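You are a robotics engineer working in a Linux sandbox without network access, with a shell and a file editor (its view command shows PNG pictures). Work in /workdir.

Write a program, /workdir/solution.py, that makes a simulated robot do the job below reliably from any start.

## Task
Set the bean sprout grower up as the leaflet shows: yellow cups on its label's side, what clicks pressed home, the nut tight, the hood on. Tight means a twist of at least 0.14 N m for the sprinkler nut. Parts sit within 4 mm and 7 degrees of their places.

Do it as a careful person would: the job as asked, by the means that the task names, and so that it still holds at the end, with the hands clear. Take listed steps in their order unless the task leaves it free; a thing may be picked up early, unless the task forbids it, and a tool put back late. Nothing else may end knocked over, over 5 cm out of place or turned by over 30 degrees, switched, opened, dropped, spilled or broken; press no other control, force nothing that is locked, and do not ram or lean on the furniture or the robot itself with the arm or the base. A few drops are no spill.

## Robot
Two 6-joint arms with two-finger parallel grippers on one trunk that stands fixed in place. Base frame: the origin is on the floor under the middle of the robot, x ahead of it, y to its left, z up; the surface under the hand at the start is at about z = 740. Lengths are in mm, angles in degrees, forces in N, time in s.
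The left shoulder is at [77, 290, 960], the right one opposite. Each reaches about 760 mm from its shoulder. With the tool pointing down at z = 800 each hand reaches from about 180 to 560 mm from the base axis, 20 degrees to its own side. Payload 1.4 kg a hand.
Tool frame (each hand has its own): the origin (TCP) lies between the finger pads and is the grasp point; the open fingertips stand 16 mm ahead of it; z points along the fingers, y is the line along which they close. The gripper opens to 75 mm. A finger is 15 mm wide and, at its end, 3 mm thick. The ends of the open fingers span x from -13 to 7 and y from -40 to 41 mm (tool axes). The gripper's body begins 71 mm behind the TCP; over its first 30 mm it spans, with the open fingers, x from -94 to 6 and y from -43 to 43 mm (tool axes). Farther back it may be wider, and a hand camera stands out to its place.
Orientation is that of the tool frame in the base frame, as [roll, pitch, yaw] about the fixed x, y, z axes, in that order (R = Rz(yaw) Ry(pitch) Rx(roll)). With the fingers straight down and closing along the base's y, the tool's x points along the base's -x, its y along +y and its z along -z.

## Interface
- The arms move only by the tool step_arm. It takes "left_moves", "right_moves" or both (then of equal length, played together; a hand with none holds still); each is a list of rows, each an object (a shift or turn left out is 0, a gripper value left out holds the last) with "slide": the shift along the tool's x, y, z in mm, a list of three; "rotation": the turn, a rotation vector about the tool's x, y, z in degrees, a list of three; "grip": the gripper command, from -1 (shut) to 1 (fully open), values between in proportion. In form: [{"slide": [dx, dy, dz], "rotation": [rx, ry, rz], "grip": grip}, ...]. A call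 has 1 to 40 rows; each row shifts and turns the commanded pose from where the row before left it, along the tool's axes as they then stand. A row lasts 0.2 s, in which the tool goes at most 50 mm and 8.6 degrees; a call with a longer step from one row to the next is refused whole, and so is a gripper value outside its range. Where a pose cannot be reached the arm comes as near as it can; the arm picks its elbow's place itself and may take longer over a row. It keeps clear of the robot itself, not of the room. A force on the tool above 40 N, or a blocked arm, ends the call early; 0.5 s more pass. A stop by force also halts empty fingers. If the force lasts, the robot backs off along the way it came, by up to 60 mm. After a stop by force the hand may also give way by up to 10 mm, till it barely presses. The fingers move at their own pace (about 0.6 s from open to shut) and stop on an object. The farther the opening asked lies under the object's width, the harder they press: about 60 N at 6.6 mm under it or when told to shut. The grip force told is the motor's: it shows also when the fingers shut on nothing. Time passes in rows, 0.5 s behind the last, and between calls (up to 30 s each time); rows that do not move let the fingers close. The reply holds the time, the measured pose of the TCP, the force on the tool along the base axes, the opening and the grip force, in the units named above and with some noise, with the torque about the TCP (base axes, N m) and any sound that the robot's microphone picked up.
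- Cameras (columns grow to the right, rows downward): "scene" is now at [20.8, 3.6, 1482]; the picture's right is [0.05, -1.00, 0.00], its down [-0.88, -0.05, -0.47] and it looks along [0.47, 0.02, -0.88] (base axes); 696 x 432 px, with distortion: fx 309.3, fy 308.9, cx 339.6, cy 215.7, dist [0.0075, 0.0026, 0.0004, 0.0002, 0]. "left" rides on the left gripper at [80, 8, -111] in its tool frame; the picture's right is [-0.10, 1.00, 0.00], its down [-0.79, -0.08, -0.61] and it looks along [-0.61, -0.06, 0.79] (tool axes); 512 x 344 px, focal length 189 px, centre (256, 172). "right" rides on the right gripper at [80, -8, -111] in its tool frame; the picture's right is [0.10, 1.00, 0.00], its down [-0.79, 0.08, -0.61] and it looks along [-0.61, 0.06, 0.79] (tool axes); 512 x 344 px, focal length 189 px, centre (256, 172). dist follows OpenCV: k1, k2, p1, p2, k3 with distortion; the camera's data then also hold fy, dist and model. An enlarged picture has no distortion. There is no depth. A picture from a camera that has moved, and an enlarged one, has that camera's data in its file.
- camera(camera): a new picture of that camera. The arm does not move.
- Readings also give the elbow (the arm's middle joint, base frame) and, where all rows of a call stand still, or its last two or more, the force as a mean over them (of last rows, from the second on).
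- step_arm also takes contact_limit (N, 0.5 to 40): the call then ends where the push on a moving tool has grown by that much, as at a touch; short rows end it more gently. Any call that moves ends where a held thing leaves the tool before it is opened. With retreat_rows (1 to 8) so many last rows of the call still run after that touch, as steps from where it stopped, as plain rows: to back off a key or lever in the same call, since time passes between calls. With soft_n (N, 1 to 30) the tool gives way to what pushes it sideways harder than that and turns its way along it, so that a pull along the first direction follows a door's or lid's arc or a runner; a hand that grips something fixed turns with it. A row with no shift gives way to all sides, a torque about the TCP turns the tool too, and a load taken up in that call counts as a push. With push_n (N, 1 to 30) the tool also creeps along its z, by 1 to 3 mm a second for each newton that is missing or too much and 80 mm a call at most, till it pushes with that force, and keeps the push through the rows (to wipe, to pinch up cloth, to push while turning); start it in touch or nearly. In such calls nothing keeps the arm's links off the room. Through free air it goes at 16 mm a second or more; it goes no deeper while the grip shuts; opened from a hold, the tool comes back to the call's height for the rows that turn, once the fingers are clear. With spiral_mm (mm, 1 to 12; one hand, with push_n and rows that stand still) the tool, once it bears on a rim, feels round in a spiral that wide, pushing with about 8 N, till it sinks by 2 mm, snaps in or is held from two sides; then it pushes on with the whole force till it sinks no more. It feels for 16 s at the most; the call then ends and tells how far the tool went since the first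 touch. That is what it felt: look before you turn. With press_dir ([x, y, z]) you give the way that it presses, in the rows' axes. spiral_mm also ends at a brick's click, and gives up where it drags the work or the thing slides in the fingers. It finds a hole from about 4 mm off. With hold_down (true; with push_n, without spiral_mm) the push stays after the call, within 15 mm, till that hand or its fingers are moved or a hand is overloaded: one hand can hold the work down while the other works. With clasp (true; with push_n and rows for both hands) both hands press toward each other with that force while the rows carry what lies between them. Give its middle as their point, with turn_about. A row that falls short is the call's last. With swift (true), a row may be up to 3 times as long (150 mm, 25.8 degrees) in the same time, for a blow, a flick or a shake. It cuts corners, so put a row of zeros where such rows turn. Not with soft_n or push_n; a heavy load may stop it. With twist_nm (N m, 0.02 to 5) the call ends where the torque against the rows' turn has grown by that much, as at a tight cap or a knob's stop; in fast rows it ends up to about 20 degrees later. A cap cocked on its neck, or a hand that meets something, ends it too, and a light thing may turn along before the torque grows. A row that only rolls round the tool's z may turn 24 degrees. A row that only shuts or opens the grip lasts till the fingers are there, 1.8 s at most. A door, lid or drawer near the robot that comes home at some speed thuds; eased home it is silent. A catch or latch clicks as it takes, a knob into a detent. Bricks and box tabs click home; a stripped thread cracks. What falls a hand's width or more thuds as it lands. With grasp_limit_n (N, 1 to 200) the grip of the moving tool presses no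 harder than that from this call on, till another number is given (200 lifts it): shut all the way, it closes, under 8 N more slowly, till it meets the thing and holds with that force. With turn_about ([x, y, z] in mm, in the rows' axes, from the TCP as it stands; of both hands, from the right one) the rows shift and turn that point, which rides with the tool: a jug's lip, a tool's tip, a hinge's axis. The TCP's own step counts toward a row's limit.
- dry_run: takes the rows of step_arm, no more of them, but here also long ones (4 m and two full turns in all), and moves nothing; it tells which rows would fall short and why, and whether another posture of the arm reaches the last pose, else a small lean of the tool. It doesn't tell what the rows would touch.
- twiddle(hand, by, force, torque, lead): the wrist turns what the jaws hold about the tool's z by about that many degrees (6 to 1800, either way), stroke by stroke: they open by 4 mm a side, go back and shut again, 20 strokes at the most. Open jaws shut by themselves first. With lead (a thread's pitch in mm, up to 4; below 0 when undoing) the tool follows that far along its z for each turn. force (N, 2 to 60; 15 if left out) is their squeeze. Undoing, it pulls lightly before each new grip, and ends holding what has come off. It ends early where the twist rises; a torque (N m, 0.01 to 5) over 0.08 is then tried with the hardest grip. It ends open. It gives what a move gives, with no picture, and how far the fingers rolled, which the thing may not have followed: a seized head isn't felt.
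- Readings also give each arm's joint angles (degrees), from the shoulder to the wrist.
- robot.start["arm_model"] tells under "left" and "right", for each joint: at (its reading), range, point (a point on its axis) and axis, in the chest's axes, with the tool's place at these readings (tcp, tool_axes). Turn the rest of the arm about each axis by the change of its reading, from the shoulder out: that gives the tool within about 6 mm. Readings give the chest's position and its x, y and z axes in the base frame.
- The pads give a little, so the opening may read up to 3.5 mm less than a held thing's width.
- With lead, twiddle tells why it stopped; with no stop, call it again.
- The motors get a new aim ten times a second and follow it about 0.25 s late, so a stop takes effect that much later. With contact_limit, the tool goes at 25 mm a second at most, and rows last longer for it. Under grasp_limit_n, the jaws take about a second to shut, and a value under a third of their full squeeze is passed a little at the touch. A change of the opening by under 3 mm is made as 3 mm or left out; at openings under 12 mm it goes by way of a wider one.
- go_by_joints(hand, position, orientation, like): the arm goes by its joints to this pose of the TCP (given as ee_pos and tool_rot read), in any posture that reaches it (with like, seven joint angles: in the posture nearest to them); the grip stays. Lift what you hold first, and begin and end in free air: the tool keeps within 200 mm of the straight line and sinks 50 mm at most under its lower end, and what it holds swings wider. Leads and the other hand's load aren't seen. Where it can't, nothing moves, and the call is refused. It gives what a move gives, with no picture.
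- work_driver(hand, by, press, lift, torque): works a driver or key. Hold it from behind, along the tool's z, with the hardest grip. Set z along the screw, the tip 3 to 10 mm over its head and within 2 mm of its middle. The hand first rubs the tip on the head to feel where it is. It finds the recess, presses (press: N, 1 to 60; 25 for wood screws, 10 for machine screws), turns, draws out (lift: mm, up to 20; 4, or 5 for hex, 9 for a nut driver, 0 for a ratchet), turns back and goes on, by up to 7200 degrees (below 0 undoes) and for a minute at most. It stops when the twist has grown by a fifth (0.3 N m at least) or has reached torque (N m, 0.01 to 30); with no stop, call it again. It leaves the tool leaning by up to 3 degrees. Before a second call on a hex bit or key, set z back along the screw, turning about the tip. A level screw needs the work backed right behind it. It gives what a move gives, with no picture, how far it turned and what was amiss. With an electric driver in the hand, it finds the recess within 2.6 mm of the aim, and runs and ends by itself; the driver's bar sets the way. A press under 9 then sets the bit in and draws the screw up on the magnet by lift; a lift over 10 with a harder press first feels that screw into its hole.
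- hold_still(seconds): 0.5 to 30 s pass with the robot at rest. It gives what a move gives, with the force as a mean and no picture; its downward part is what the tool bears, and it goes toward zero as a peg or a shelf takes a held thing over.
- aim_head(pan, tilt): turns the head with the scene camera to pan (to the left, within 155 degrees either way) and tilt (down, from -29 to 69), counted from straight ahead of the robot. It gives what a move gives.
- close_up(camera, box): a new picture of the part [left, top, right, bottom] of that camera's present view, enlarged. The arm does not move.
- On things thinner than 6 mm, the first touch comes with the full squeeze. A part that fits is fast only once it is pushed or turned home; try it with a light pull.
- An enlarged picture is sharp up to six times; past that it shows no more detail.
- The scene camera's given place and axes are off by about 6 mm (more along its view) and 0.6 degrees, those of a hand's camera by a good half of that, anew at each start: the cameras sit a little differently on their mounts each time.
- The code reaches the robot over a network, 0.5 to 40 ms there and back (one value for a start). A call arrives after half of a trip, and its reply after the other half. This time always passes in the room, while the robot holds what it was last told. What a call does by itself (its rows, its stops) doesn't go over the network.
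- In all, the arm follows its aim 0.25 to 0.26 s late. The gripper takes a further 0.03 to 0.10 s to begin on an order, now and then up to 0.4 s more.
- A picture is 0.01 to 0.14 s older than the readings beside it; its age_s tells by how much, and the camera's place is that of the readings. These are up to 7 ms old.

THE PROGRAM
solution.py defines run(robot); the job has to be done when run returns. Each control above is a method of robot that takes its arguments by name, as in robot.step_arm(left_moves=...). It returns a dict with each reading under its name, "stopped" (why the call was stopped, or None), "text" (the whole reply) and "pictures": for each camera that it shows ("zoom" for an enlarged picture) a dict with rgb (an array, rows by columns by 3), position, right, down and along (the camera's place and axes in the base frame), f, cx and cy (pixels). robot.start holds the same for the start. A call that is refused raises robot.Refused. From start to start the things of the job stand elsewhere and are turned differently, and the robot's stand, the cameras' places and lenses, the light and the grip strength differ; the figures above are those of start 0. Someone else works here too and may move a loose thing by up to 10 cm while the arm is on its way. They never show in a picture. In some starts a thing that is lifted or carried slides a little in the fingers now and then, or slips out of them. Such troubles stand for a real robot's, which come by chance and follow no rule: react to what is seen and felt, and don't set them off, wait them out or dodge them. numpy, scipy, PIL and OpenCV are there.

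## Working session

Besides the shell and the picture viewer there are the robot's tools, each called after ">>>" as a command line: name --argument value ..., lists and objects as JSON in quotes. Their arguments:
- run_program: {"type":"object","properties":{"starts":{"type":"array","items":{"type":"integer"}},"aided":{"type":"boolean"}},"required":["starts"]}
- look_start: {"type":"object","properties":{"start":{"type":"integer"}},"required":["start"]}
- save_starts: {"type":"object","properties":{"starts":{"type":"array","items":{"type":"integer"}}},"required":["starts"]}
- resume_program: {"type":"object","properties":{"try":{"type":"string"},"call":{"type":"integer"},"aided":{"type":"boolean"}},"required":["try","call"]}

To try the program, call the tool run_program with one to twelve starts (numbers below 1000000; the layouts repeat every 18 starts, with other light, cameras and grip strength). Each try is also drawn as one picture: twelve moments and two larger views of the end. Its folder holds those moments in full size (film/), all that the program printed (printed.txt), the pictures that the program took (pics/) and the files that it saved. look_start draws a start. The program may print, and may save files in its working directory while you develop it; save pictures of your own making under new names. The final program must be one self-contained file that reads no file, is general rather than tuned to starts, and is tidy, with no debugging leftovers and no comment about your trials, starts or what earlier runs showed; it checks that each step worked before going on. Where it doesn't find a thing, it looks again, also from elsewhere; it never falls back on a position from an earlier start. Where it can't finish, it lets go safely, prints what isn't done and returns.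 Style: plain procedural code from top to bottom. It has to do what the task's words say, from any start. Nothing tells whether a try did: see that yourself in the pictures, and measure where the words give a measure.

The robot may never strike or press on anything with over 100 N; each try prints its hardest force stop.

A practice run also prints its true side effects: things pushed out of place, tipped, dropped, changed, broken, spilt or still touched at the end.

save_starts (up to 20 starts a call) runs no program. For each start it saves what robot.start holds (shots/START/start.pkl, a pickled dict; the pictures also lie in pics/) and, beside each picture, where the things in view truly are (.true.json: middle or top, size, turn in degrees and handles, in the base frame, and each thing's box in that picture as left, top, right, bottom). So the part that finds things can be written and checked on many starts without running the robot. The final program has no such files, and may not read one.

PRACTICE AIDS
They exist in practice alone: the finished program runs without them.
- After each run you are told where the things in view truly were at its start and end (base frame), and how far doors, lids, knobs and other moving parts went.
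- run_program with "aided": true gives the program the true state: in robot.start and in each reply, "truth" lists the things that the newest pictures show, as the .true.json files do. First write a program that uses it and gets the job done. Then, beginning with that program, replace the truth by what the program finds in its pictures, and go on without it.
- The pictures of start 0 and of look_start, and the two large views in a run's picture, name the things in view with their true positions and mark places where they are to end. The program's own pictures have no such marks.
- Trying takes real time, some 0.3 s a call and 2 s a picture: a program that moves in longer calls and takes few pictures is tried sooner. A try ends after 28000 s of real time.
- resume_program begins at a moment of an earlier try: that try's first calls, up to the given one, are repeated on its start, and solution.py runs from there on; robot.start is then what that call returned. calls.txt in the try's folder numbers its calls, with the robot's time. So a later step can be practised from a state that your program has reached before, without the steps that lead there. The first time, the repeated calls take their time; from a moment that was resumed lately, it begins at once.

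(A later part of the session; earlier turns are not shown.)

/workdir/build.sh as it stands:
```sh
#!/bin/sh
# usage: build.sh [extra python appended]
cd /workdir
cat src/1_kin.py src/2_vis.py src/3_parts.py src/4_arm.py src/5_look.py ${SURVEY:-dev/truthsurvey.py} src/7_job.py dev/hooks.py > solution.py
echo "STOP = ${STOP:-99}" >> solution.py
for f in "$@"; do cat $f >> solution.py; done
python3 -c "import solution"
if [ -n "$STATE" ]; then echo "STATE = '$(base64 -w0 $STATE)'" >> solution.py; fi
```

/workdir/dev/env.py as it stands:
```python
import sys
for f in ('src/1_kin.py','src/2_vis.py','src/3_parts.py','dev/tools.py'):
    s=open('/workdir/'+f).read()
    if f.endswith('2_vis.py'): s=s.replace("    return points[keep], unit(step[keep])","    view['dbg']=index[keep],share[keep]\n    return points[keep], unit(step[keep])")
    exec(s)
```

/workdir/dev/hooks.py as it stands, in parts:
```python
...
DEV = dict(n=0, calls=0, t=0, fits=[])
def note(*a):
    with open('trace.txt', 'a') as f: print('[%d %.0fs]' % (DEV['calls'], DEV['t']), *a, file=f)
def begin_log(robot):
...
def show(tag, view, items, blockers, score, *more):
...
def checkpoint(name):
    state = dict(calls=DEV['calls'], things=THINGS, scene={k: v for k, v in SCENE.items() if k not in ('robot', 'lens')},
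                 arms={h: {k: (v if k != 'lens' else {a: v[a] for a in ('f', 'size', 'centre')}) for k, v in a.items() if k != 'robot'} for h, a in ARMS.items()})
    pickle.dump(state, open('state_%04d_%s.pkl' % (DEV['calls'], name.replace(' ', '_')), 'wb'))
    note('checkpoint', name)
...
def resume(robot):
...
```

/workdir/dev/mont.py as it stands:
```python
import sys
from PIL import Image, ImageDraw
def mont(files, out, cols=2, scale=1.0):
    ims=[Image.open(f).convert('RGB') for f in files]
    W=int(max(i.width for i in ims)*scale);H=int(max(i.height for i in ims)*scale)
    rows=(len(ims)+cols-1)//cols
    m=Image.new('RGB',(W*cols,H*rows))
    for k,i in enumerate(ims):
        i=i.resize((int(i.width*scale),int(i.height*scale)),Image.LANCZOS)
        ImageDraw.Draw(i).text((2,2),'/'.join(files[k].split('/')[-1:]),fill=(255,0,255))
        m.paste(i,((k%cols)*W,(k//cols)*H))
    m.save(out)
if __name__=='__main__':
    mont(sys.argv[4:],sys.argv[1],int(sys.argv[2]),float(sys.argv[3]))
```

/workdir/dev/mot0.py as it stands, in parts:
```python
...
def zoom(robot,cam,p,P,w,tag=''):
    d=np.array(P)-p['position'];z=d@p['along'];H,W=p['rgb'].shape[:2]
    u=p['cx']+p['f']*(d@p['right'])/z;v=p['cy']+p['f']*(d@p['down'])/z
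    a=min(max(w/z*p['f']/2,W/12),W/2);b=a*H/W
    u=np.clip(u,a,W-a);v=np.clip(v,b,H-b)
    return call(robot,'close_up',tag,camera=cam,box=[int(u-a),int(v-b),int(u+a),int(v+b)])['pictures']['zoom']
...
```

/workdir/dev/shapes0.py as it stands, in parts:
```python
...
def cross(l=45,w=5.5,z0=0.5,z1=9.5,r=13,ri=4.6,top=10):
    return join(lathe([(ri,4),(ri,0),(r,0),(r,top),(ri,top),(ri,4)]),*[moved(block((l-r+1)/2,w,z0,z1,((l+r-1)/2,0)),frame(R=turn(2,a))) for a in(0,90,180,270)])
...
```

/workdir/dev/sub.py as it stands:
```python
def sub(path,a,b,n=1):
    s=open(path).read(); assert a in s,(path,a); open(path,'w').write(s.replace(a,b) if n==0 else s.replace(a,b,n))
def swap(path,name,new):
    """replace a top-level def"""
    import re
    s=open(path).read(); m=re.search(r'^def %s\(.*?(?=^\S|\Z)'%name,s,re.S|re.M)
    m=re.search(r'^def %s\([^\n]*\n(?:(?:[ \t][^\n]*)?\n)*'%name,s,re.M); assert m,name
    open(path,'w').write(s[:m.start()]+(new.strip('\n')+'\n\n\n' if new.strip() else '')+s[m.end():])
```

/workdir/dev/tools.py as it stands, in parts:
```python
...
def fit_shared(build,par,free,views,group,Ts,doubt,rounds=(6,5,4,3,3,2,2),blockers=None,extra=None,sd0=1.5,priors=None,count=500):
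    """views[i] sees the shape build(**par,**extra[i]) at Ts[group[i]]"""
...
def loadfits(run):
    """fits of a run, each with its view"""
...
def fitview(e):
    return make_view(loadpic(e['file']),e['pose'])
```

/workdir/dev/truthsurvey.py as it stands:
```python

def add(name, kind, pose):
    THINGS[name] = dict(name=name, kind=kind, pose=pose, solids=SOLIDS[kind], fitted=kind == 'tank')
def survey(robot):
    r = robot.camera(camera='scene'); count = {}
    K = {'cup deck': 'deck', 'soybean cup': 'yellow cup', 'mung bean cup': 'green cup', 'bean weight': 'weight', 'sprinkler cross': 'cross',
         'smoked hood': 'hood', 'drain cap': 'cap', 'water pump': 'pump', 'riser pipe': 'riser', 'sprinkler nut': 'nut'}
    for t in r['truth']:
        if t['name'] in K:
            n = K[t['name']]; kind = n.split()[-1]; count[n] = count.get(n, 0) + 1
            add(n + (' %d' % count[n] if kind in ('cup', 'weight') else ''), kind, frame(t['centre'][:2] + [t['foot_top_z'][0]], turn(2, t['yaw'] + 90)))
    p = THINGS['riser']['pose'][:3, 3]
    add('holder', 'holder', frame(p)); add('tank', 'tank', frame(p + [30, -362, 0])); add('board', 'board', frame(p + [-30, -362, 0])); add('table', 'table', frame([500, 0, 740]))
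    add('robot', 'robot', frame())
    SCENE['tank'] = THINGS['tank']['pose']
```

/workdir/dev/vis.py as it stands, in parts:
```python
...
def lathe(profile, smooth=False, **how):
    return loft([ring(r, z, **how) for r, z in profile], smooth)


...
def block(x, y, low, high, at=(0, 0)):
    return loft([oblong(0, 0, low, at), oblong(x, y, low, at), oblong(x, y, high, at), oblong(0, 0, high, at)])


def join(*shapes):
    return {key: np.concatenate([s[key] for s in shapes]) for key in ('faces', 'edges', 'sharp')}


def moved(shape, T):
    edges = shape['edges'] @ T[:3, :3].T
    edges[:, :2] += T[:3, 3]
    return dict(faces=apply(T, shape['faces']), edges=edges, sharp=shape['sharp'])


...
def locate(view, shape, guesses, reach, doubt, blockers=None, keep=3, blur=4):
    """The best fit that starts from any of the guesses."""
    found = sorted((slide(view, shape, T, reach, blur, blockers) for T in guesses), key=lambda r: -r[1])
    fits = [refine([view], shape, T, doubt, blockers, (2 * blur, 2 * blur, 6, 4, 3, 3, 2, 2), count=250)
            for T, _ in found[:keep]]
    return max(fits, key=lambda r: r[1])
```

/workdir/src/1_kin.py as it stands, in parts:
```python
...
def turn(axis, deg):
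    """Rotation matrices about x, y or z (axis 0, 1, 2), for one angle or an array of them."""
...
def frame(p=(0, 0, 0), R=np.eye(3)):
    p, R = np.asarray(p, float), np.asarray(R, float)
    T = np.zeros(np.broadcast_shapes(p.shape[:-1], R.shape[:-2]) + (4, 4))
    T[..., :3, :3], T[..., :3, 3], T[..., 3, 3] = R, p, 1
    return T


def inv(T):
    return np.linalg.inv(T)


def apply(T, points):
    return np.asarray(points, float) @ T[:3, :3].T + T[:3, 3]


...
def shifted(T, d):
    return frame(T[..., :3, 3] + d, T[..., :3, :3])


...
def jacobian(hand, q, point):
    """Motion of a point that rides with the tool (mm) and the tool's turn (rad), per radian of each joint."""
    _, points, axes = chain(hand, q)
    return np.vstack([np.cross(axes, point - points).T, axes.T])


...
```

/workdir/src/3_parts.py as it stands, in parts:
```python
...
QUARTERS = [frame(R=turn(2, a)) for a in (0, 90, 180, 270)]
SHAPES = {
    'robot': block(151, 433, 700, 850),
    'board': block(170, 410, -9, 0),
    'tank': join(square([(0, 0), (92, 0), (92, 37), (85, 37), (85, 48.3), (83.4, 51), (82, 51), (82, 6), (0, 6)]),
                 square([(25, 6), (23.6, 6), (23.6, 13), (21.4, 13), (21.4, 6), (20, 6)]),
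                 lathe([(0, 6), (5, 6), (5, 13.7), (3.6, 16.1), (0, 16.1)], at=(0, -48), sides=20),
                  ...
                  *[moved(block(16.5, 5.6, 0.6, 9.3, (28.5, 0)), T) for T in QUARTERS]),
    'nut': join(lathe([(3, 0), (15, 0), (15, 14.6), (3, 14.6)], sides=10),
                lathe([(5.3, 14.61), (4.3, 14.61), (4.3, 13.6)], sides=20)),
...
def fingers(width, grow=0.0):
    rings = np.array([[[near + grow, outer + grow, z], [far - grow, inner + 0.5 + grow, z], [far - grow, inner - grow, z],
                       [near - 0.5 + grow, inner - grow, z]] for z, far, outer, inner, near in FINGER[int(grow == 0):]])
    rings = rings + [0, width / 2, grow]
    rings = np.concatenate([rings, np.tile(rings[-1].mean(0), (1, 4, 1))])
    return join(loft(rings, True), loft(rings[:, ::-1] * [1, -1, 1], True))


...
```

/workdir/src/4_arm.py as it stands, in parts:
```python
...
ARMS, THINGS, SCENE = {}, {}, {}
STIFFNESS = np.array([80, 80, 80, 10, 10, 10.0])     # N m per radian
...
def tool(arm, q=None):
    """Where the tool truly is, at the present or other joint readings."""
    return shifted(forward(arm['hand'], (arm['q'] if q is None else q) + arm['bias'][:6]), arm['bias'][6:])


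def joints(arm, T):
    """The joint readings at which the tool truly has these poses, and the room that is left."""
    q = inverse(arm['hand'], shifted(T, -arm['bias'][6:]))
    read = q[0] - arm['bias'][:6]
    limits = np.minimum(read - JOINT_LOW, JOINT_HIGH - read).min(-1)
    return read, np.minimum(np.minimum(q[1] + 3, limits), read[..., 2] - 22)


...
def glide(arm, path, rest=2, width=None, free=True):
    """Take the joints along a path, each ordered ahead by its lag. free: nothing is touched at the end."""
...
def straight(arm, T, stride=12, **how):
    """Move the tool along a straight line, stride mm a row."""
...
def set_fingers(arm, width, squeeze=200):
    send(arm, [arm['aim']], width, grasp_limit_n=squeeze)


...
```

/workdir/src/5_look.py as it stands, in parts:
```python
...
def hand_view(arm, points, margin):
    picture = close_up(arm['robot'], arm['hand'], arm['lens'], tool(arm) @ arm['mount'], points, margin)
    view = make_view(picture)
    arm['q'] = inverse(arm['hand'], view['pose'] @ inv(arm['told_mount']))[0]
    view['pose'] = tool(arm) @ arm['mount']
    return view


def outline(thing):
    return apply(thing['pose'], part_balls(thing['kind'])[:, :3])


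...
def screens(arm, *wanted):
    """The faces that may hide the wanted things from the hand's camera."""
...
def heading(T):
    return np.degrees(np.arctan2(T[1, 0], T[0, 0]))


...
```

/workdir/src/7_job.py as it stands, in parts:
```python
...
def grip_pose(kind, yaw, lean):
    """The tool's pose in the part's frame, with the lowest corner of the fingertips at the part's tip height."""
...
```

```bash
cd /workdir && cut -c1-210 runs/020_start1/trace.txt | sed 's/sprinkler //g' | awk 'NR<32 || NR>72'
```

```text
[470 0s] [(-150, -35), (-135, -23), (-120, -14), (-105, -4), (-90, 5), (-75, 13), (-60, 21), (-45, 27), (-30, 32), (-15, 35), (0, 36), (15, 35), (30, 33), (45, 28), (60, 22), (75, 15), (90, 7), (105, -1), (120,
[471 719s] press [-0.68  0.36  7.27] yaw -138.6 M [0.12, -0.02, 0.03] F [-1.0, -1.6, 2.2] lag [ 0.04  1.5   0.32  1.28 -0.1  -0.09] w 28.5
[472 720s] press [-0.95  0.16  6.87] yaw -138.6 M [0.09, -0.01, 0.03] F [-0.2, -0.5, 3.4] lag [-0.01  1.78  0.59  1.47  0.08  0.02] w 28.5
[473 721s] press [-0.83  0.02  6.37] yaw -138.6 M [0.04, -0.02, 0.02] F [-2.1, -1.4, 5.2] lag [ 0.07  2.53  0.81  2.14  0.13 -0.12] w 28.5
[474 723s] eased [-0.18  0.51  8.08] yaw -138.7 M [0.07, -0.01, 0.02] F [-2.7, -2.5, -1.8] lag [ 0.05  0.18 -0.53  0.35  0.06  0.1 ] w 28.5
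[476 727s] back [-0.8   0.78 10.42] yaw -66.3 M [-0.01, -0.03, -0.04] F [-4.6, -1.5, -1.7] lag [-0.23  1.39 -1.24  0.98  0.62  0.55] w 42.6
[477 728s] shut [-0.61  1.04 10.42] yaw -66.1 M [-0.04, -0.03, -0.02] F [-2.7, -1.5, -0.4] lag [-0.22  1.4  -1.26  1.02  0.63  0.36] w 28.9
[478 730s] turn 24 [-1.3   1.82 11.53] yaw -90.0 M [0.07, -0.06, 0.1] F [3.8, 2.6, 0.8] lag [ 0.07 -1.26  0.91 -0.69 -1.1  -1.26] w 28.9
[479 732s] turn 48 [-1.17  1.84 11.41] yaw -114.6 M [0.04, 0.01, 0.08] F [5.2, 4.4, 1.1] lag [ 0.12 -1.29  0.67 -0.37 -1.11 -0.81] w 28.9
[480 734s] turn 72 [-1.33  2.07 11.37] yaw -138.5 M [-0.01, 0.09, 0.1] F [4.5, 3.3, 0.6] lag [ 0.07 -1.33  0.76 -0.4  -1.06 -0.85] w 28.9
[481 736s] turn 96 [-1.06  1.71 10.72] yaw -162.7 M [0.09, -0.03, 0.07] F [-4.4, -3.8, -0.6] lag [ 0.18  1.04 -0.86  0.96 -1.22 -0.84] w 28.9
[482 738s] turn 120 [-0.61  1.48 10.46] yaw 173.1 M [0.09, 0.01, 0.1] F [-3.6, -4.1, 0.3] lag [ 0.27  1.25 -1.11  1.13 -1.3  -0.76] w 28.9
[483 740s] turn 144 [-0.68  1.01 10.32] yaw 149.3 M [0.04, 0.03, 0.09] F [-4.8, -5.2, 0.5] lag [ 0.3   1.53 -1.55  1.44 -1.39 -1.02] w 28.9
[484 740s] [('cross', [430.0, 0.0, 862.0], -8.0), ('riser pipe', [430.0, 0.0, 829.0], -152.0), ('nut', [430.0, 0.0, 882.0], -159.0), ('sprouter tank', [430.0, 0.0, 774.0], -90.0)]
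[486 747s] back [-1.51 -1.38 11.38] yaw -66.6 M [-0.03, -0.05, -0.07] F [-6.2, -3.8, -1.4] lag [-0.45  1.54 -1.44  0.76  0.9   0.71] w 41.8
[487 748s] shut [-0.13  0.93 11.61] yaw -66.5 M [0.0, -0.04, -0.06] F [-3.6, -1.8, -0.3] lag [-0.21  1.16 -0.74  0.63  0.64  0.44] w 28.9
[488 750s] turn 168 [-1.09  1.8  12.43] yaw -90.3 M [-0.03, -0.06, 0.04] F [4.0, 3.6, 1.3] lag [ 0.11 -1.22  0.86 -0.71 -1.23 -1.16] w 28.9
[489 752s] turn 192 [-1.22  1.88 12.59] yaw -114.5 M [0.01, -0.07, 0.13] F [4.4, 2.6, 1.2] lag [ 0.08 -1.5   1.21 -0.97 -1.21 -1.05] w 28.9
[490 754s] turn 216 [-0.98  1.69 11.76] yaw -138.7 M [0.0, 0.04, 0.08] F [-2.8, -3.1, -0.1] lag [ 0.16  1.05 -0.77 -0.53 -1.29 -0.88] w 28.9
[491 756s] turn 240 [-1.27  1.23 11.42] yaw -163.0 M [0.1, 0.03, 0.11] F [-4.4, -4.7, 0.8] lag [ 0.09  1.36 -1.17  0.95 -1.14 -0.62] w 28.9
[492 758s] turn 264 [-1.14  1.34 11.25] yaw 173.2 M [0.1, -0.02, 0.07] F [-3.9, -4.3, 0.1] lag [ 0.21  1.39 -1.16  0.99 -1.45 -0.94] w 28.9
[493 760s] turn 288 [-0.77  1.12 11.32] yaw 149.4 M [0.09, 0.04, 0.05] F [-4.7, -4.9, -0.6] lag [ 0.32  1.54 -1.34  1.17 -1.59 -1.27] w 28.9
[494 760s] [('cross', [430.0, 0.0, 862.0], -17.0), ('riser pipe', [430.0, 0.0, 829.0], -161.0), ('nut', [430.0, 0.0, 881.0], 57.0), ('sprouter tank', [430.0, 0.0, 774.0], -90.0)]
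[496 766s] back [-0.36  0.77 10.71] yaw -67.2 M [0.01, -0.05, -0.05] F [-4.7, -3.3, -1.7] lag [-0.38  1.53 -1.77  1.44  0.84  0.86] w 41.8
[497 768s] shut [-0.13  1.07 11.2 ] yaw -67.0 M [-0.06, 0.0, -0.01] F [-2.4, -1.2, 0.4] lag [-0.34  1.24 -1.14  0.92  0.78  0.57] w 28.5
[498 770s] turn 312 [-0.94  1.48 11.93] yaw -90.7 M [0.01, -0.07, 0.05] F [4.4, 3.3, 2.0] lag [ 0.02 -1.    0.27 -0.12 -0.98 -1.03] w 28.5
[499 772s] turn 336 [-1.11  1.45 11.99] yaw -114.7 M [0.03, -0.02, 0.08] F [4.0, 3.6, 2.0] lag [ 0.01 -1.28  0.62 -0.42 -1.05 -1.13] w 28.5
[500 774s] turn 360 [-0.83  1.21 12.17] yaw -139.1 M [-0.06, 0.09, 0.08] F [4.0, 4.0, 2.0] lag [ 0.07 -0.95  0.08  0.06 -1.04 -0.78] w 28.5
[501 776s] turn 384 [-1.24  1.25 10.91] yaw -163.1 M [0.13, -0.02, 0.08] F [-3.8, -5.2, 0.1] lag [ 0.09  1.16 -1.22  1.17 -1.21 -0.85] w 28.5
[502 778s] turn 408 [-0.95  1.11 10.85] yaw 172.8 M [0.1, -0.02, 0.08] F [-5.5, -4.5, 0.6] lag [ 0.21  1.7  -1.89  1.73 -1.41 -0.94] w 28.5
[503 780s] turn 432 [-0.75  0.66 10.82] yaw 148.8 M [0.02, 0.05, 0.06] F [-3.9, -4.2, -0.2] lag [ 0.21  1.63 -1.73  1.49 -1.32 -0.91] w 28.1
[550 872s] turn 1080 [-1.09 -0.54  9.85] yaw -140.0 M [0.08, -0.02, 0.08] F [-3.3, -2.6, -0.1] lag [ 0.07  1.04 -1.27  0.76 -1.29 -0.53] w 26.6
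[551 874s] turn 1104 [-2.09 -0.44  9.8 ] yaw -163.9 M [0.13, 0.03, 0.09] F [-4.9, -4.6, -0.4] lag [-0.01  1.21 -1.39  0.87 -1.41 -0.6 ] w 26.6
[552 876s] turn 1128 [-2.43  0.04  9.76] yaw 172.3 M [0.13, 0.06, 0.08] F [-2.8, -3.1, -0.3] lag [ 0.02  0.81 -0.69  0.42 -1.6  -0.75] w 27.0
[553 878s] turn 1152 [-2.86  0.06  9.64] yaw 148.3 M [0.11, 0.05, 0.07] F [-4.9, -4.5, 1.2] lag [ 0.04  1.21 -1.41  1.08 -1.74 -0.85] w 27.0
[554 878s] [('cross', [431.0, 0.0, 862.0], -69.0), ('riser pipe', [431.0, 0.0, 829.0], 148.0), ('nut', [431.0, 0.0, 879.0], -56.0), ('sprouter tank', [431.0, 0.0, 774.0], -90.0)]
[556 885s] back [-1.25 -0.18  9.11] yaw -68.2 M [-0.03, -0.06, -0.04] F [-5.2, -3.4, -2.1] lag [-0.63  0.86 -1.13  0.76  0.76  0.96] w 41.8
[557 886s] shut [-0.11  1.32  9.44] yaw -68.0 M [-0.02, -0.09, -0.03] F [-4.4, -3.7, -0.5] lag [-0.46  0.82 -1.01  0.93  0.64  0.68] w 27.0
[558 888s] turn 1176 [-1.03  1.45 10.05] yaw -92.1 M [0.01, -0.07, 0.07] F [4.8, 3.1, 2.2] lag [-0.06 -1.32  0.5  -0.35 -1.06 -0.65] w 27.0
[559 890s] turn 1200 [-1.25  1.72 10.24] yaw -116.2 M [-0.01, 0.08, 0.09] F [4.9, 3.8, 2.3] lag [-0.08 -1.25  0.26 -0.05 -1.08 -0.61] w 27.0
[560 892s] turn 1224 [-1.07  1.33  9.3 ] yaw -140.2 M [0.04, 0.06, 0.09] F [-3.2, -1.9, -0.2] lag [-0.09  1.22 -1.62  1.5  -1.   -0.63] w 27.0
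[561 894s] turn 1248 [-0.85  1.16  9.24] yaw -164.0 M [-0.02, 0.04, 0.1] F [-2.2, -3.3, 1.1] lag [-0.01  1.44 -1.79  1.61 -1.22 -1.03] w 27.0
[562 896s] turn 1272 [-0.53  1.38  9.18] yaw 171.6 M [0.08, -0.03, 0.1] F [-4.9, -4.9, 0.2] lag [-0.02  1.22 -1.38  1.25 -0.98 -0.64] w 27.0
[563 898s] turn 1296 [-0.92  0.85  8.97] yaw 148.0 M [0.06, 0.06, 0.07] F [-4.3, -3.9, 0.8] lag [-0.03  1.12 -1.22  1.07 -1.08 -0.98] w 27.0
[564 898s] [('cross', [431.0, 0.0, 862.0], -77.0), ('riser pipe', [431.0, 0.0, 829.0], 139.0), ('nut', [431.0, 0.0, 878.0], 171.0), ('sprouter tank', [431.0, 0.0, 774.0], -90.0)]
[566 904s] back [-0.67  0.19  5.44] yaw -68.5 M [-0.02, -0.02, -0.03] F [-5.0, -3.1, -1.5] lag [-0.57  1.09 -1.64  1.29  0.64  1.04] w 41.8
[567 906s] shut [-0.24  1.21  5.55] yaw -68.2 M [-0.04, -0.05, -0.03] F [-5.0, -2.4, -0.2] lag [-0.55  0.98 -1.43  1.29  0.67  0.76] w 28.1
[568 908s] turn 1320 [-2.32  2.79  6.16] yaw -92.1 M [0.08, -0.04, 0.09] F [3.2, 2.5, 0.5] lag [-0.19 -1.57  0.69 -0.19 -1.19 -0.69] w 27.0
[569 909s] turn 1344 [-1.51  3.01  6.25] yaw -116.4 M [0.07, 0.02, 0.1] F [3.1, 2.8, -0.1] lag [-0.13 -1.3   0.07  0.47 -1.08 -0.53] w 27.0
[570 911s] turn 1368 [-0.94  2.66  5.6 ] yaw -140.2 M [0.06, -0.07, 0.07] F [-4.2, -3.6, 0.2] lag [-0.15  0.92 -1.31  1.54 -0.9  -0.75] w 27.0
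[571 913s] turn 1392 [-0.02  2.51  5.55] yaw -164.5 M [-0.05, -0.07, 0.08] F [-3.0, -3.0, 0.7] lag [-0.01  1.08 -1.45  1.64 -0.95 -0.73] w 27.0
[572 915s] turn 1416 [0.3  1.91 5.59] yaw 171.6 M [0.01, 0.03, 0.07] F [-3.9, -5.1, 0.1] lag [ 0.02  1.12 -1.46  1.54 -0.94 -0.87] w 27.0
[573 917s] turn 1440 [0.29 0.9  5.47] yaw 147.4 M [0.16, 0.0, 0.1] F [-5.3, -5.3, -0.3] lag [ 0.03  1.13 -1.48  1.31 -0.91 -0.63] w 27.0
[574 917s] [('cross', [430.0, 0.0, 862.0], -84.0), ('riser pipe', [431.0, 0.0, 829.0], 130.0), ('nut', [431.0, 0.0, 878.0], 32.0), ('sprouter tank', [431.0, 0.0, 774.0], -90.0)]
```

```bash
cd /workdir
cat > /tmp/a.py <<'E'
exec(open('/workdir/dev/env.py').read())
F=loadfits('runs/019_start1')
def build(z0,R,ri,H): return join(lathe([(3,z0),(R,z0),(R,H),(5,H)],sides=10),lathe([(5.3,H+.01),(ri,H+.01),(ri,H-1)],sides=20))
views=[];Ts=[];bl=[]
for n in (2,3,4,7,10,13):
    e=F[n];v=fitview(e);views.append(v);Ts.append(e['things']['nut'][1] if e['tag']=='load' else e['T']);a=e['arms']['right']
    bl.append(apply(a['tool'],fingers(a['width'],0.8)['faces']))
par,T2=fit_shared(build,dict(z0=3.7,R=15,ri=4.3,H=14.6),['z0','ri'],views,list(range(6)),[T.copy() for T in Ts],[1,1,1,1,1,1],blockers=bl,rounds=(6,5,4,3,3,2,2,2))
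# cross
def cb(rh,L,w,z0,z1,ri): return join(lathe([(ri,4),(ri,0),(rh,0),(rh,10),(ri,10),(ri,4)]),*[moved(block((L-12)/2,w,z0,z1,((L+12)/2,0)),T) for T in QUARTERS])
F=loadfits('runs/018_start1')
print([(n,e['tag'],round(e['score'],2)) for n,e in F.items() if n>70])
import glob
fs=sorted(glob.glob('runs/007_start*/pics/*zoom.png'))
E
python3 /tmp/a.py; cd runs/018_start1;  python3 ../../dev/mont.py /tmp/m.jpg 3 1.0 v072*.jpg v073*.jpg v076*.jpg v077*.jpg v068*.jpg v070*.jpg
```

```text
z0=3.57(0.02) ri=4.33(0.02) score 0.89 min 0.86
[(71, 'sight', 0.66), (72, 'near', 0.67), (73, 'load', 0.69), (74, 'load', 0.63), (75, 'sight', 0.57), (76, 'sight', 0.5), (77, 'load', 0.61), (78, 'base', 0.67), (79, 'sight', 0.58), (80, 'placed', 0.73)]
```

View /tmp/m.jpg

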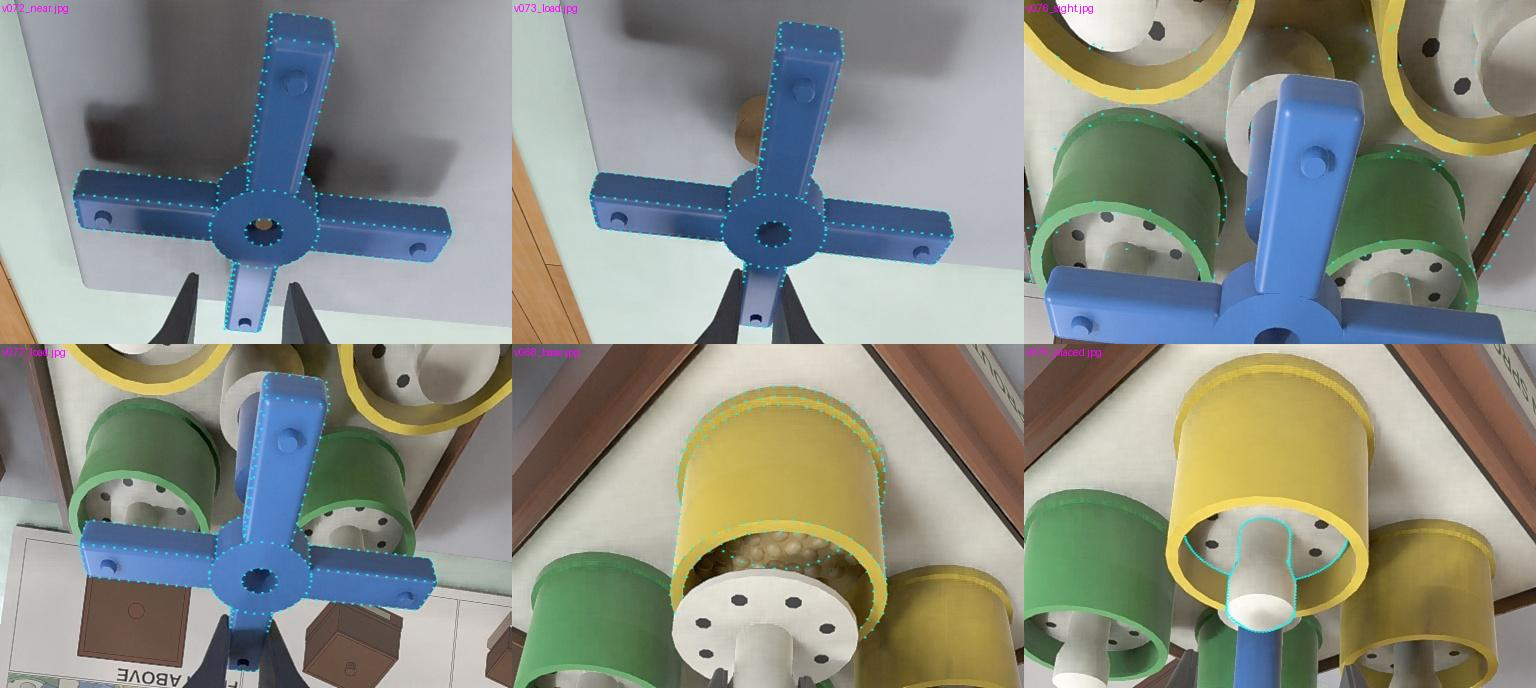

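```bash
cd /workdir && cat > /tmp/e.py <<'E'
exec(open('/workdir/dev/sub.py').read())
p='/workdir/src/3_parts.py'
sub(p,"lathe([(3, 0), (15, 0), (15, 14.6), (3, 14.6)], sides=10)","lathe([(0, 0), (7, 0), (7, 3.6), (15, 3.6), (15, 14.6), (5, 14.6)], sides=10)")
E
python3 /tmp/e.py; cat > /tmp/x.py <<'E'
def about(c,a): return frame(c)@frame(R=turn(2,a))@frame(-np.asarray(c))
def run(robot):
    begin_log(robot); resume(robot)
    T=THINGS; nut,base,cross=T['nut'],T['riser'],T['cross']; arm=ARMS['right']
    seat=base['pose']@frame([0,0,92]); c=seat[:3,3]
    def say(tag):
        r=DEV['reply']
        note(tag,'yaw %.1f'%heading(tool(arm)),'z %.1f'%tool(arm)[2,3],'M',r['right_moment'],'F',r['right_wrist_force'],'lag',arm['aim']-arm['q'],'w',arm['width'])
    def truth():
        robot.camera(camera='right')
        note([(t['name'][-5:],t['centre'],t['yaw']) for t in DEV.get('truth',[]) if any(k in t['name'] for k in ('nut','cross','tank','riser'))])
    nut['pose']=tool(arm)@inv(arm['grip']); arm['held']=None
    mid=heading(tool(arm))+180
    h=7.5
    for s in range(24):
        set_fingers(arm,42)
        H=tool(arm); back=(mid+72-heading(H)-180+180)%360-180; back=back%360
        glide(arm,joints(arm,np.array([about(c,x)@H for x in np.linspace(0,back,int(back/7)+2)[1:]]))[0])
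        view=hand_view(arm,np.r_[outline(nut),outline(cross)],5)
        N,sc,_=locate(view,SHAPES['nut'],[nut['pose']@frame(R=turn(2,a)) for a in (0,9,18,27)],5,[1.5,1.5,1.5,.5,.5,6],screens(arm,nut))
        nut['pose']=N
        X,sx,_=locate(view,SHAPES['cross'],[cross['pose']@frame(R=turn(2,a)) for a in (0,-6,-12,-20)],5,[1.5,1.5,1.5,.5,.5,6],screens(arm,cross))
        cross['pose']=X
        h=(inv(X)@N)[2,3]-10
        show('nut',view,[(SHAPES['nut'],N),(SHAPES['cross'],X)],screens(arm,nut,cross),sc,'%.2f'%sx,'h %.2f'%h,(inv(X)@N)[:2,3],'cross %.1f'%heading(X),N[:3,3]-c)
        want=mid+72; yaw=heading(N)+36*round((want-heading(N))/36)
        G=frame(N[:3,3],turn(2,yaw))@grip_pose('nut',0,20)
        straight(arm,G,6); 
        set_fingers(arm,0,30); say('shut')
        G=shifted(G,[0,0,-0.3])
        if h>0.7:
            glide(arm,joints(arm,np.array([about(N[:3,3],-x)@G for x in np.arange(6,145,6)]))[0],free=False,rest=1); say('stroke %d'%s)
            nut['pose']=N@frame([0,0,-.4],turn(2,-144))
        else:
            checkpoint('near')
            for x in np.arange(6,145,6):
                glide(arm,joints(arm,np.array([about(N[:3,3],-y)@G for y in (x-3,x)]))[0],free=False,rest=0); say('turn %d'%x)
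                if DEV['reply']['right_moment'][2]>0.2: truth()
                if DEV['reply']['right_moment'][2]>0.8: return
            nut['pose']=N@frame([0,0,-.4],turn(2,-144))
            truth()
            if h<0.15: return
E
STATE=runs/019_start1/state_0470_on.pkl ./build.sh /tmp/x.py
```

```text
(no output)
```

>>> resume_program --try "019_start1" --call 470 --aided true

```text
start 1: the program ran to its end; ended at 953 s after 114 calls; force stops 0; side effects: sprout nut is still touched; picture: runs/021_start1/film.png
truly, at the start (base frame, mm): cup deck middle [430.0, 225.0, 764.0], turned -90.0 degrees; soybean cup middle [322.0, 474.0, 767.0], turned -67.0 degrees; bean weight middle [257.0, 168.0, 764.0], turned -63.0 degrees; soybean cup middle [255.0, -160.0, 776.0], turned -90.0 degrees; bean weight middle [255.0, 78.0, 764.0], turned -90.0 degrees; mung bean cup middle [287.0, -250.0, 776.0], turned -13.0 degrees; bean weight middle [255.0, 1.0, 764.0], turned -90.0 degrees; mung bean cup middle [265.0, 291.0, 776.0], turned -123.0 degrees; bean weight middle [216.0, -71.0, 764.0], turned -149.0 degrees; sprinkler cross middle [255.0, -355.0, 762.0], turned -90.0 degrees; smoked hood middle [430.0, -222.0, 813.0], turned -90.0 degrees; drain cap middle [340.0, -355.0, 759.0], turned -90.0 degrees; water pump middle [588.0, 330.0, 755.0], turned -108.0 degrees; riser pipe middle [400.0, 362.0, 802.0], turned -90.0 degrees; sprinkler nut middle [470.0, -392.0, 756.0], turned -63.0 degrees; grey sprouter board middle [370.0, 0.0, 754.0], turned -90.0 degrees
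truly, at the end (base frame, mm): cup deck middle [431.0, 1.0, 804.0], turned -90.0 degrees; soybean cup middle [392.0, 40.0, 809.0], turned -139.0 degrees; bean weight middle [468.0, 39.0, 837.0], turned -92.0 degrees; soybean cup middle [393.0, -38.0, 809.0], turned -100.0 degrees; bean weight middle [393.0, 39.0, 837.0], turned -100.0 degrees; mung bean cup middle [472.0, -38.0, 809.0], turned 164.0 degrees; bean weight middle [394.0, -37.0, 837.0], turned -112.0 degrees; mung bean cup middle [470.0, 39.0, 809.0], turned -123.0 degrees; bean weight middle [472.0, -38.0, 837.0], turned 149.0 degrees; sprinkler cross middle [430.0, 0.0, 862.0], turned -170.0 degrees; smoked hood middle [430.0, -222.0, 813.0], turned -90.0 degrees; riser pipe middle [431.0, 0.0, 829.0], turned 166.0 degrees; sprinkler nut middle [431.0, 0.0, 875.0], turned -14.0 degrees; sprouter tank middle [431.0, 0.0, 774.0], turned -90.0 degrees; grey sprouter board middle [370.0, 0.0, 754.0], turned -90.0 degrees; sprouter leaflet middle [666.0, 67.0, 873.0], turned -91.0 degrees
```

```bash
cd /workdir && cut -c1-190 runs/021_start1/trace.txt | grep -v shut | sed 's/ F \[[^]]*\]//' 
```

```text
[473 722s] v001 nut 0.82 0.61 h 8.94 [-0.96 -0.94] cross 91.0 [0.36 0.39 7.73]
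[476 730s] stroke 0 yaw 147.4 z 896.8 M [-0.07, 0.11, 0.1] lag [ 0.25  1.91 -1.58  1.68 -0.98 -1.08] w 28.5
[479 736s] v002 nut 0.85 0.59 h 8.79 [-1.36 -1.02] cross 87.9 [0.08 0.1  6.97]
[482 745s] stroke 1 yaw 149.0 z 892.2 M [0.05, 0.13, 0.08] lag [ 0.29  1.52 -1.8   1.59 -1.71 -1.03] w 28.9
[485 751s] v003 nut 0.84 0.57 h 8.34 [-0.81 -1.29] cross 85.9 [0.28 0.22 6.4 ]
[488 760s] stroke 2 yaw 148.6 z 894.1 M [0.08, 0.02, 0.09] lag [ 0.31  1.52 -0.99  1.08 -1.57 -0.78] w 28.5
[491 766s] v004 nut 0.85 0.59 h 7.95 [-0.89 -1.22] cross 86.7 [0.21 0.41 6.07]
[494 775s] stroke 3 yaw 147.9 z 891.6 M [0.11, -0.04, 0.07] lag [ 0.36  1.34 -1.33  1.49 -1.37 -1.19] w 27.4
[497 781s] v005 nut 0.82 0.62 h 7.48 [-1.15 -1.18] cross 89.4 [0.13 0.14 5.36]
[500 789s] stroke 4 yaw 145.4 z 887.5 M [0.09, 0.01, 0.08] lag [ 0.42  1.07 -2.71  2.41 -1.97 -1.3 ] w 27.4
[503 796s] v006 nut 0.84 0.62 h 7.55 [-1.48 -1.47] cross 86.0 [0.46 0.18 5.07]
[506 804s] stroke 5 yaw 147.9 z 889.5 M [0.11, 0.09, 0.02] lag [ 0.44  1.45 -2.26  1.97 -2.04 -1.39] w 28.5
[509 810s] v007 nut 0.84 0.61 h 7.13 [-1.34 -1.86] cross 85.0 [0.41 0.18 4.57]
[512 818s] stroke 6 yaw 149.2 z 893.1 M [0.16, 0.04, 0.07] lag [ 0.36  1.9  -1.63  1.4  -1.83 -1.49] w 28.9
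[515 825s] v008 nut 0.85 0.62 h 6.69 [-1.29 -1.63] cross 86.0 [0.21 0.33 4.02]
[518 833s] stroke 7 yaw 148.9 z 890.3 M [0.11, 0.01, 0.08] lag [ 0.41  1.39 -1.44  1.22 -1.7  -1.28] w 28.5
[521 839s] v009 nut 0.85 0.60 h 6.02 [-1.28 -1.95] cross 86.9 [0.25 0.3  3.66]
[524 848s] stroke 8 yaw 147.6 z 886.9 M [0.15, 0.03, 0.05] lag [ 0.43  1.07 -1.51  1.62 -2.16 -1.36] w 27.4
[527 854s] v010 nut 0.81 0.61 h 5.05 [-0.21 -1.07] cross 74.8 [0.16 0.2  3.07]
[530 862s] stroke 9 yaw 144.7 z 885.4 M [0.47, -0.06, 0.07] lag [ 0.48  1.45 -2.33  2.32 -2.13 -1.4 ] w 27.4
[533 869s] v011 nut 0.85 0.58 h 4.36 [-1.35 -1.14] cross 55.1 [0.15 0.13 2.33]
[536 877s] stroke 10 yaw 146.7 z 889.4 M [-0.03, 0.08, 0.04] lag [ 0.47  1.49 -1.44  1.41 -1.59 -1.32] w 28.5
[539 884s] v012 nut 0.84 0.56 h 3.95 [-1.2  -1.03] cross 54.6 [0.17 0.32 2.12]
[542 892s] stroke 11 yaw 148.0 z 884.0 M [0.12, 0.02, 0.04] lag [ 0.56  0.93 -1.61  1.73 -2.03 -1.18] w 28.9
[545 899s] v013 nut 0.85 0.18 h 6.82 [-2.07  1.98] cross 54.0 [0.28 0.39 1.91]
[548 907s] stroke 12 yaw 148.6 z 887.7 M [0.13, 0.09, 0.08] lag [ 0.54  1.21 -1.56  1.56 -1.96 -1.62] w 28.5
[551 914s] v014 nut 0.87 0.17 h 3.69 [-2.14  0.89] cross 53.3 [0.2  0.28 1.14]
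[554 922s] stroke 13 yaw 147.5 z 885.3 M [0.26, -0.18, 0.05] lag [ 0.45  0.91 -1.25  1.27 -1.9  -1.14] w 27.4
[557 928s] v015 nut 0.80 0.18 h -0.53 [-1.31 -1.87] cross 41.4 [0.25 0.55 0.63]
[559 931s] checkpoint near
[560 932s] turn 6 yaw -76.8 z 885.4 M [-0.04, 0.04, 0.09] lag [ 0.26 -1.73  0.3   0.19 -0.91 -1.94] w 27.4
[561 933s] turn 12 yaw -83.1 z 885.3 M [-0.04, 0.06, 0.06] lag [ 0.35 -1.81  0.39  0.2  -1.05 -1.72] w 27.4
[562 934s] turn 18 yaw -89.0 z 885.5 M [-0.01, 0.04, 0.05] lag [ 0.39 -1.77  0.36  0.22 -1.32 -1.85] w 27.4
[563 935s] turn 24 yaw -94.9 z 885.5 M [0.01, -0.06, 0.09] lag [ 0.35 -2.07  0.87 -0.2  -1.45 -1.95] w 27.4
[564 936s] turn 30 yaw -101.1 z 885.5 M [-0.01, -0.02, 0.07] lag [ 0.4  -1.93  0.63  0.08 -1.51 -1.76] w 27.4
[565 937s] turn 36 yaw -106.9 z 885.5 M [-0.09, -0.01, 0.07] lag [ 0.44 -1.77  0.33  0.36 -1.57 -1.95] w 27.4
[566 938s] turn 42 yaw -113.0 z 885.7 M [-0.01, -0.04, 0.11] lag [ 0.47 -1.82  0.46  0.3  -1.65 -1.87] w 27.4
[567 939s] turn 48 yaw -119.0 z 885.7 M [-0.03, -0.05, 0.09] lag [ 0.46 -1.75  0.34  0.44 -1.6  -1.94] w 27.4
[568 940s] turn 54 yaw -125.0 z 885.7 M [-0.06, 0.0, 0.06] lag [ 0.5  -1.7   0.25  0.53 -1.62 -1.98] w 27.4
[569 940s] turn 60 yaw -131.0 z 885.7 M [-0.08, -0.11, 0.1] lag [ 0.49 -1.8   0.43  0.41 -1.59 -1.96] w 27.4
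[570 941s] turn 66 yaw -137.1 z 885.5 M [-0.06, -0.11, 0.11] lag [ 0.38 -1.93  0.6   0.32 -1.32 -1.76] w 27.4
[571 942s] turn 72 yaw -143.0 z 885.8 M [0.07, -0.16, 0.09] lag [ 0.34 -1.91 -1.05  1.54 -1.15 -1.82] w 27.4
[572 943s] turn 78 yaw -148.9 z 884.7 M [-0.07, -0.16, 0.06] lag [ 0.33  0.64 -1.28  1.77 -1.09 -1.9 ] w 27.4
[573 944s] turn 84 yaw -155.1 z 884.6 M [-0.07, -0.12, 0.12] lag [ 0.33  0.9  -1.76  2.21 -1.07 -1.74] w 27.4
[574 945s] turn 90 yaw -161.1 z 884.7 M [0.08, -0.14, 0.06] lag [ 0.32  0.68 -1.34  1.82 -1.13 -1.7 ] w 27.4
[575 946s] turn 96 yaw -166.9 z 884.7 M [-0.03, -0.1, 0.05] lag [ 0.4   0.89 -1.69  2.15 -1.26 -1.99] w 27.4
[576 947s] turn 102 yaw -173.2 z 884.7 M [-0.14, -0.08, 0.04] lag [ 0.35  0.96 -1.82  2.2  -1.03 -1.77] w 27.4
[577 948s] turn 108 yaw -179.1 z 884.7 M [-0.13, -0.03, 0.08] lag [ 0.37  1.22 -2.28  2.64 -1.14 -1.94] w 27.4
[578 949s] turn 114 yaw 174.8 z 884.8 M [-0.18, -0.06, 0.1] lag [ 0.35  1.18 -2.18  2.48 -1.   -1.81] w 27.4
[579 950s] turn 120 yaw 168.9 z 884.8 M [-0.13, -0.08, 0.07] lag [ 0.39  1.23 -2.26  2.55 -1.   -1.95] w 27.4
[580 951s] turn 126 yaw 162.7 z 884.9 M [-0.14, 0.06, 0.06] lag [ 0.34  1.35 -2.44  2.62 -0.97 -1.73] w 27.4
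[581 952s] turn 132 yaw 156.8 z 884.8 M [-0.22, 0.1, 0.1] lag [ 0.35  1.41 -2.55  2.69 -0.96 -1.85] w 27.4
[582 952s] turn 138 yaw 150.7 z 884.8 M [-0.15, 0.05, 0.08] lag [ 0.38  1.22 -2.2   2.33 -1.08 -1.72] w 27.4
[583 953s] turn 144 yaw 145.0 z 884.8 M [-0.16, 0.05, 0.05] lag [ 0.39  1.12 -2.01  2.14 -1.05 -1.98] w 27.4
[584 953s] [('cross', [430.0, 0.0, 862.0], -170.0), (' pipe', [431.0, 0.0, 829.0], 166.0), ('r nut', [431.0, 0.0, 875.0], -14.0), (' tank', [431.0, 0.0, 774.0], -90.0)]
```

```bash
cd /workdir && cat > /tmp/x.py <<'E'
def about(c,a): return frame(c)@frame(R=turn(2,a))@frame(-np.asarray(c))
def run(robot):
    begin_log(robot); resume(robot)
    T=THINGS; nut,base,cross=T['nut'],T['riser'],T['cross']; arm=ARMS['right']
    c=nut['pose'][:3,3]
    arm['sag']=np.array([0.15,-0.3,-0.1,-0.1,0,0]); arm['band']=np.array([0.2, 1.3, 0.62, 0.75, 0.55, 0.6])
    def say(tag):
        r=DEV['reply']; J=jacobian('right',arm['q'],c); dq=np.linalg.solve(J,[0,0,0,0,0,-1.]); lag=arm['aim']-arm['q']-arm['sag']
        w=np.linalg.solve(J.T,np.radians(lag-np.sign(dq)*arm['band'])*STIFFNESS*1000)
        note(tag,'yaw %.1f'%heading(tool(arm)),'z %.1f'%tool(arm)[2,3],'Mz',r['right_moment'][2],'tw %.2f'%(-w[5]/1000),'f',w[:3],'lag',lag,'dq',dq,'w',arm['width'])
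    def truth():
        robot.camera(camera='right')
        note([(t['name'][-5:],t['centre'][2],t['yaw']) for t in DEV.get('truth',[]) if any(k in t['name'] for k in ('nut','cross','tank','riser'))])
    mid=heading(tool(arm))+180-72
    for s in range(3):
        set_fingers(arm,42)
        H=shifted(tool(arm),[0,0,4]); back=(mid+72-heading(H)-180+20)%360-20
        glide(arm,joints(arm,np.array([about(c,x)@H for x in np.linspace(0,back,int(abs(back)/7)+2)[1:]]))[0]); say('back')
        view=hand_view(arm,np.r_[outline(nut),outline(cross)],5)
        N,sc,_=locate(view,SHAPES['nut'],[nut['pose']@frame(R=turn(2,a)) for a in (0,9,18,27)],5,[1.5,1.5,1.5,.5,.5,6],screens(arm,nut))
        nut['pose']=N
        X,sx,_=locate(view,SHAPES['cross'],[cross['pose']@frame(R=turn(2,a)) for a in range(0,90,6)],5,[1.5,1.5,1.5,.5,.5,6],screens(arm,cross))
        cross['pose']=X
        h=(inv(X)@N)[2,3]-10
        show('nut',view,[(SHAPES['nut'],N),(SHAPES['cross'],X)],screens(arm,nut,cross),sc,'%.2f'%sx,'h %.2f'%h,(inv(X)@N)[:2,3],'cross %.1f'%heading(X),N[:3,3]-c)
        want=mid+72; yaw=heading(N)+36*round((want-heading(N))/36)
        G=frame(N[:3,3]+[0,0,2],turn(2,yaw))@grip_pose('nut',0,20)
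        straight(arm,G,6); 
        set_fingers(arm,0,30); say('shut'); truth()
        x=0
        while x<144:
            step=18 if s==0 else 6 if s==1 or x>0 else 6
            x+=step
            glide(arm,joints(arm,np.array([about(N[:3,3],-y)@G for y in np.arange(x-step+3,x+1,3)]))[0],free=False,rest=0); say('turn %d'%x)
            if x%18==0: truth()
            if abs(arm['aim'][5]-arm['q'][5])>6: truth(); return
        nut['pose']=N@frame([0,0,-.4],turn(2,-144))
E
STATE=runs/021_start1/state_0559_near.pkl ./build.sh /tmp/x.py
```

```text
(no output)
```

>>> resume_program --try "021_start1" --call 559 --aided true

```text
start 1: the program ran to its end; ended at 1016 s after 98 calls; force stops 0; side effects: sprout nut is still touched; picture: runs/022_start1/film.png
truly, at the start (base frame, mm): cup deck middle [430.0, 225.0, 764.0], turned -90.0 degrees; soybean cup middle [322.0, 474.0, 767.0], turned -67.0 degrees; bean weight middle [257.0, 168.0, 764.0], turned -63.0 degrees; soybean cup middle [255.0, -160.0, 776.0], turned -90.0 degrees; bean weight middle [255.0, 78.0, 764.0], turned -90.0 degrees; mung bean cup middle [287.0, -250.0, 776.0], turned -13.0 degrees; bean weight middle [255.0, 1.0, 764.0], turned -90.0 degrees; mung bean cup middle [265.0, 291.0, 776.0], turned -123.0 degrees; bean weight middle [216.0, -71.0, 764.0], turned -149.0 degrees; sprinkler cross middle [255.0, -355.0, 762.0], turned -90.0 degrees; smoked hood middle [430.0, -222.0, 813.0], turned -90.0 degrees; drain cap middle [340.0, -355.0, 759.0], turned -90.0 degrees; water pump middle [588.0, 330.0, 755.0], turned -108.0 degrees; riser pipe middle [400.0, 362.0, 802.0], turned -90.0 degrees; sprinkler nut middle [470.0, -392.0, 756.0], turned -63.0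 degrees; grey sprouter board middle [370.0, 0.0, 754.0], turned -90.0 degrees
truly, at the end (base frame, mm): cup deck middle [431.0, 1.0, 804.0], turned -90.0 degrees; soybean cup middle [392.0, 40.0, 809.0], turned -139.0 degrees; bean weight middle [468.0, 39.0, 837.0], turned -92.0 degrees; soybean cup middle [393.0, -38.0, 809.0], turned -100.0 degrees; bean weight middle [393.0, 39.0, 837.0], turned -100.0 degrees; mung bean cup middle [472.0, -38.0, 809.0], turned 164.0 degrees; bean weight middle [394.0, -37.0, 837.0], turned -112.0 degrees; mung bean cup middle [470.0, 39.0, 809.0], turned -123.0 degrees; bean weight middle [472.0, -38.0, 837.0], turned 149.0 degrees; sprinkler cross middle [431.0, 0.0, 862.0], turned 75.0 degrees; smoked hood middle [430.0, -222.0, 813.0], turned -90.0 degrees; riser pipe middle [431.0, 0.0, 829.0], turned 51.0 degrees; sprinkler nut middle [431.0, 0.0, 875.0], turned 84.0 degrees; sprouter tank middle [431.0, 0.0, 774.0], turned -90.0 degrees; grey sprouter board middle [370.0, 0.0, 754.0], turned -90.0 degrees; sprouter leaflet middle [666.0, 67.0, 873.0], turned -91.0 degrees
```

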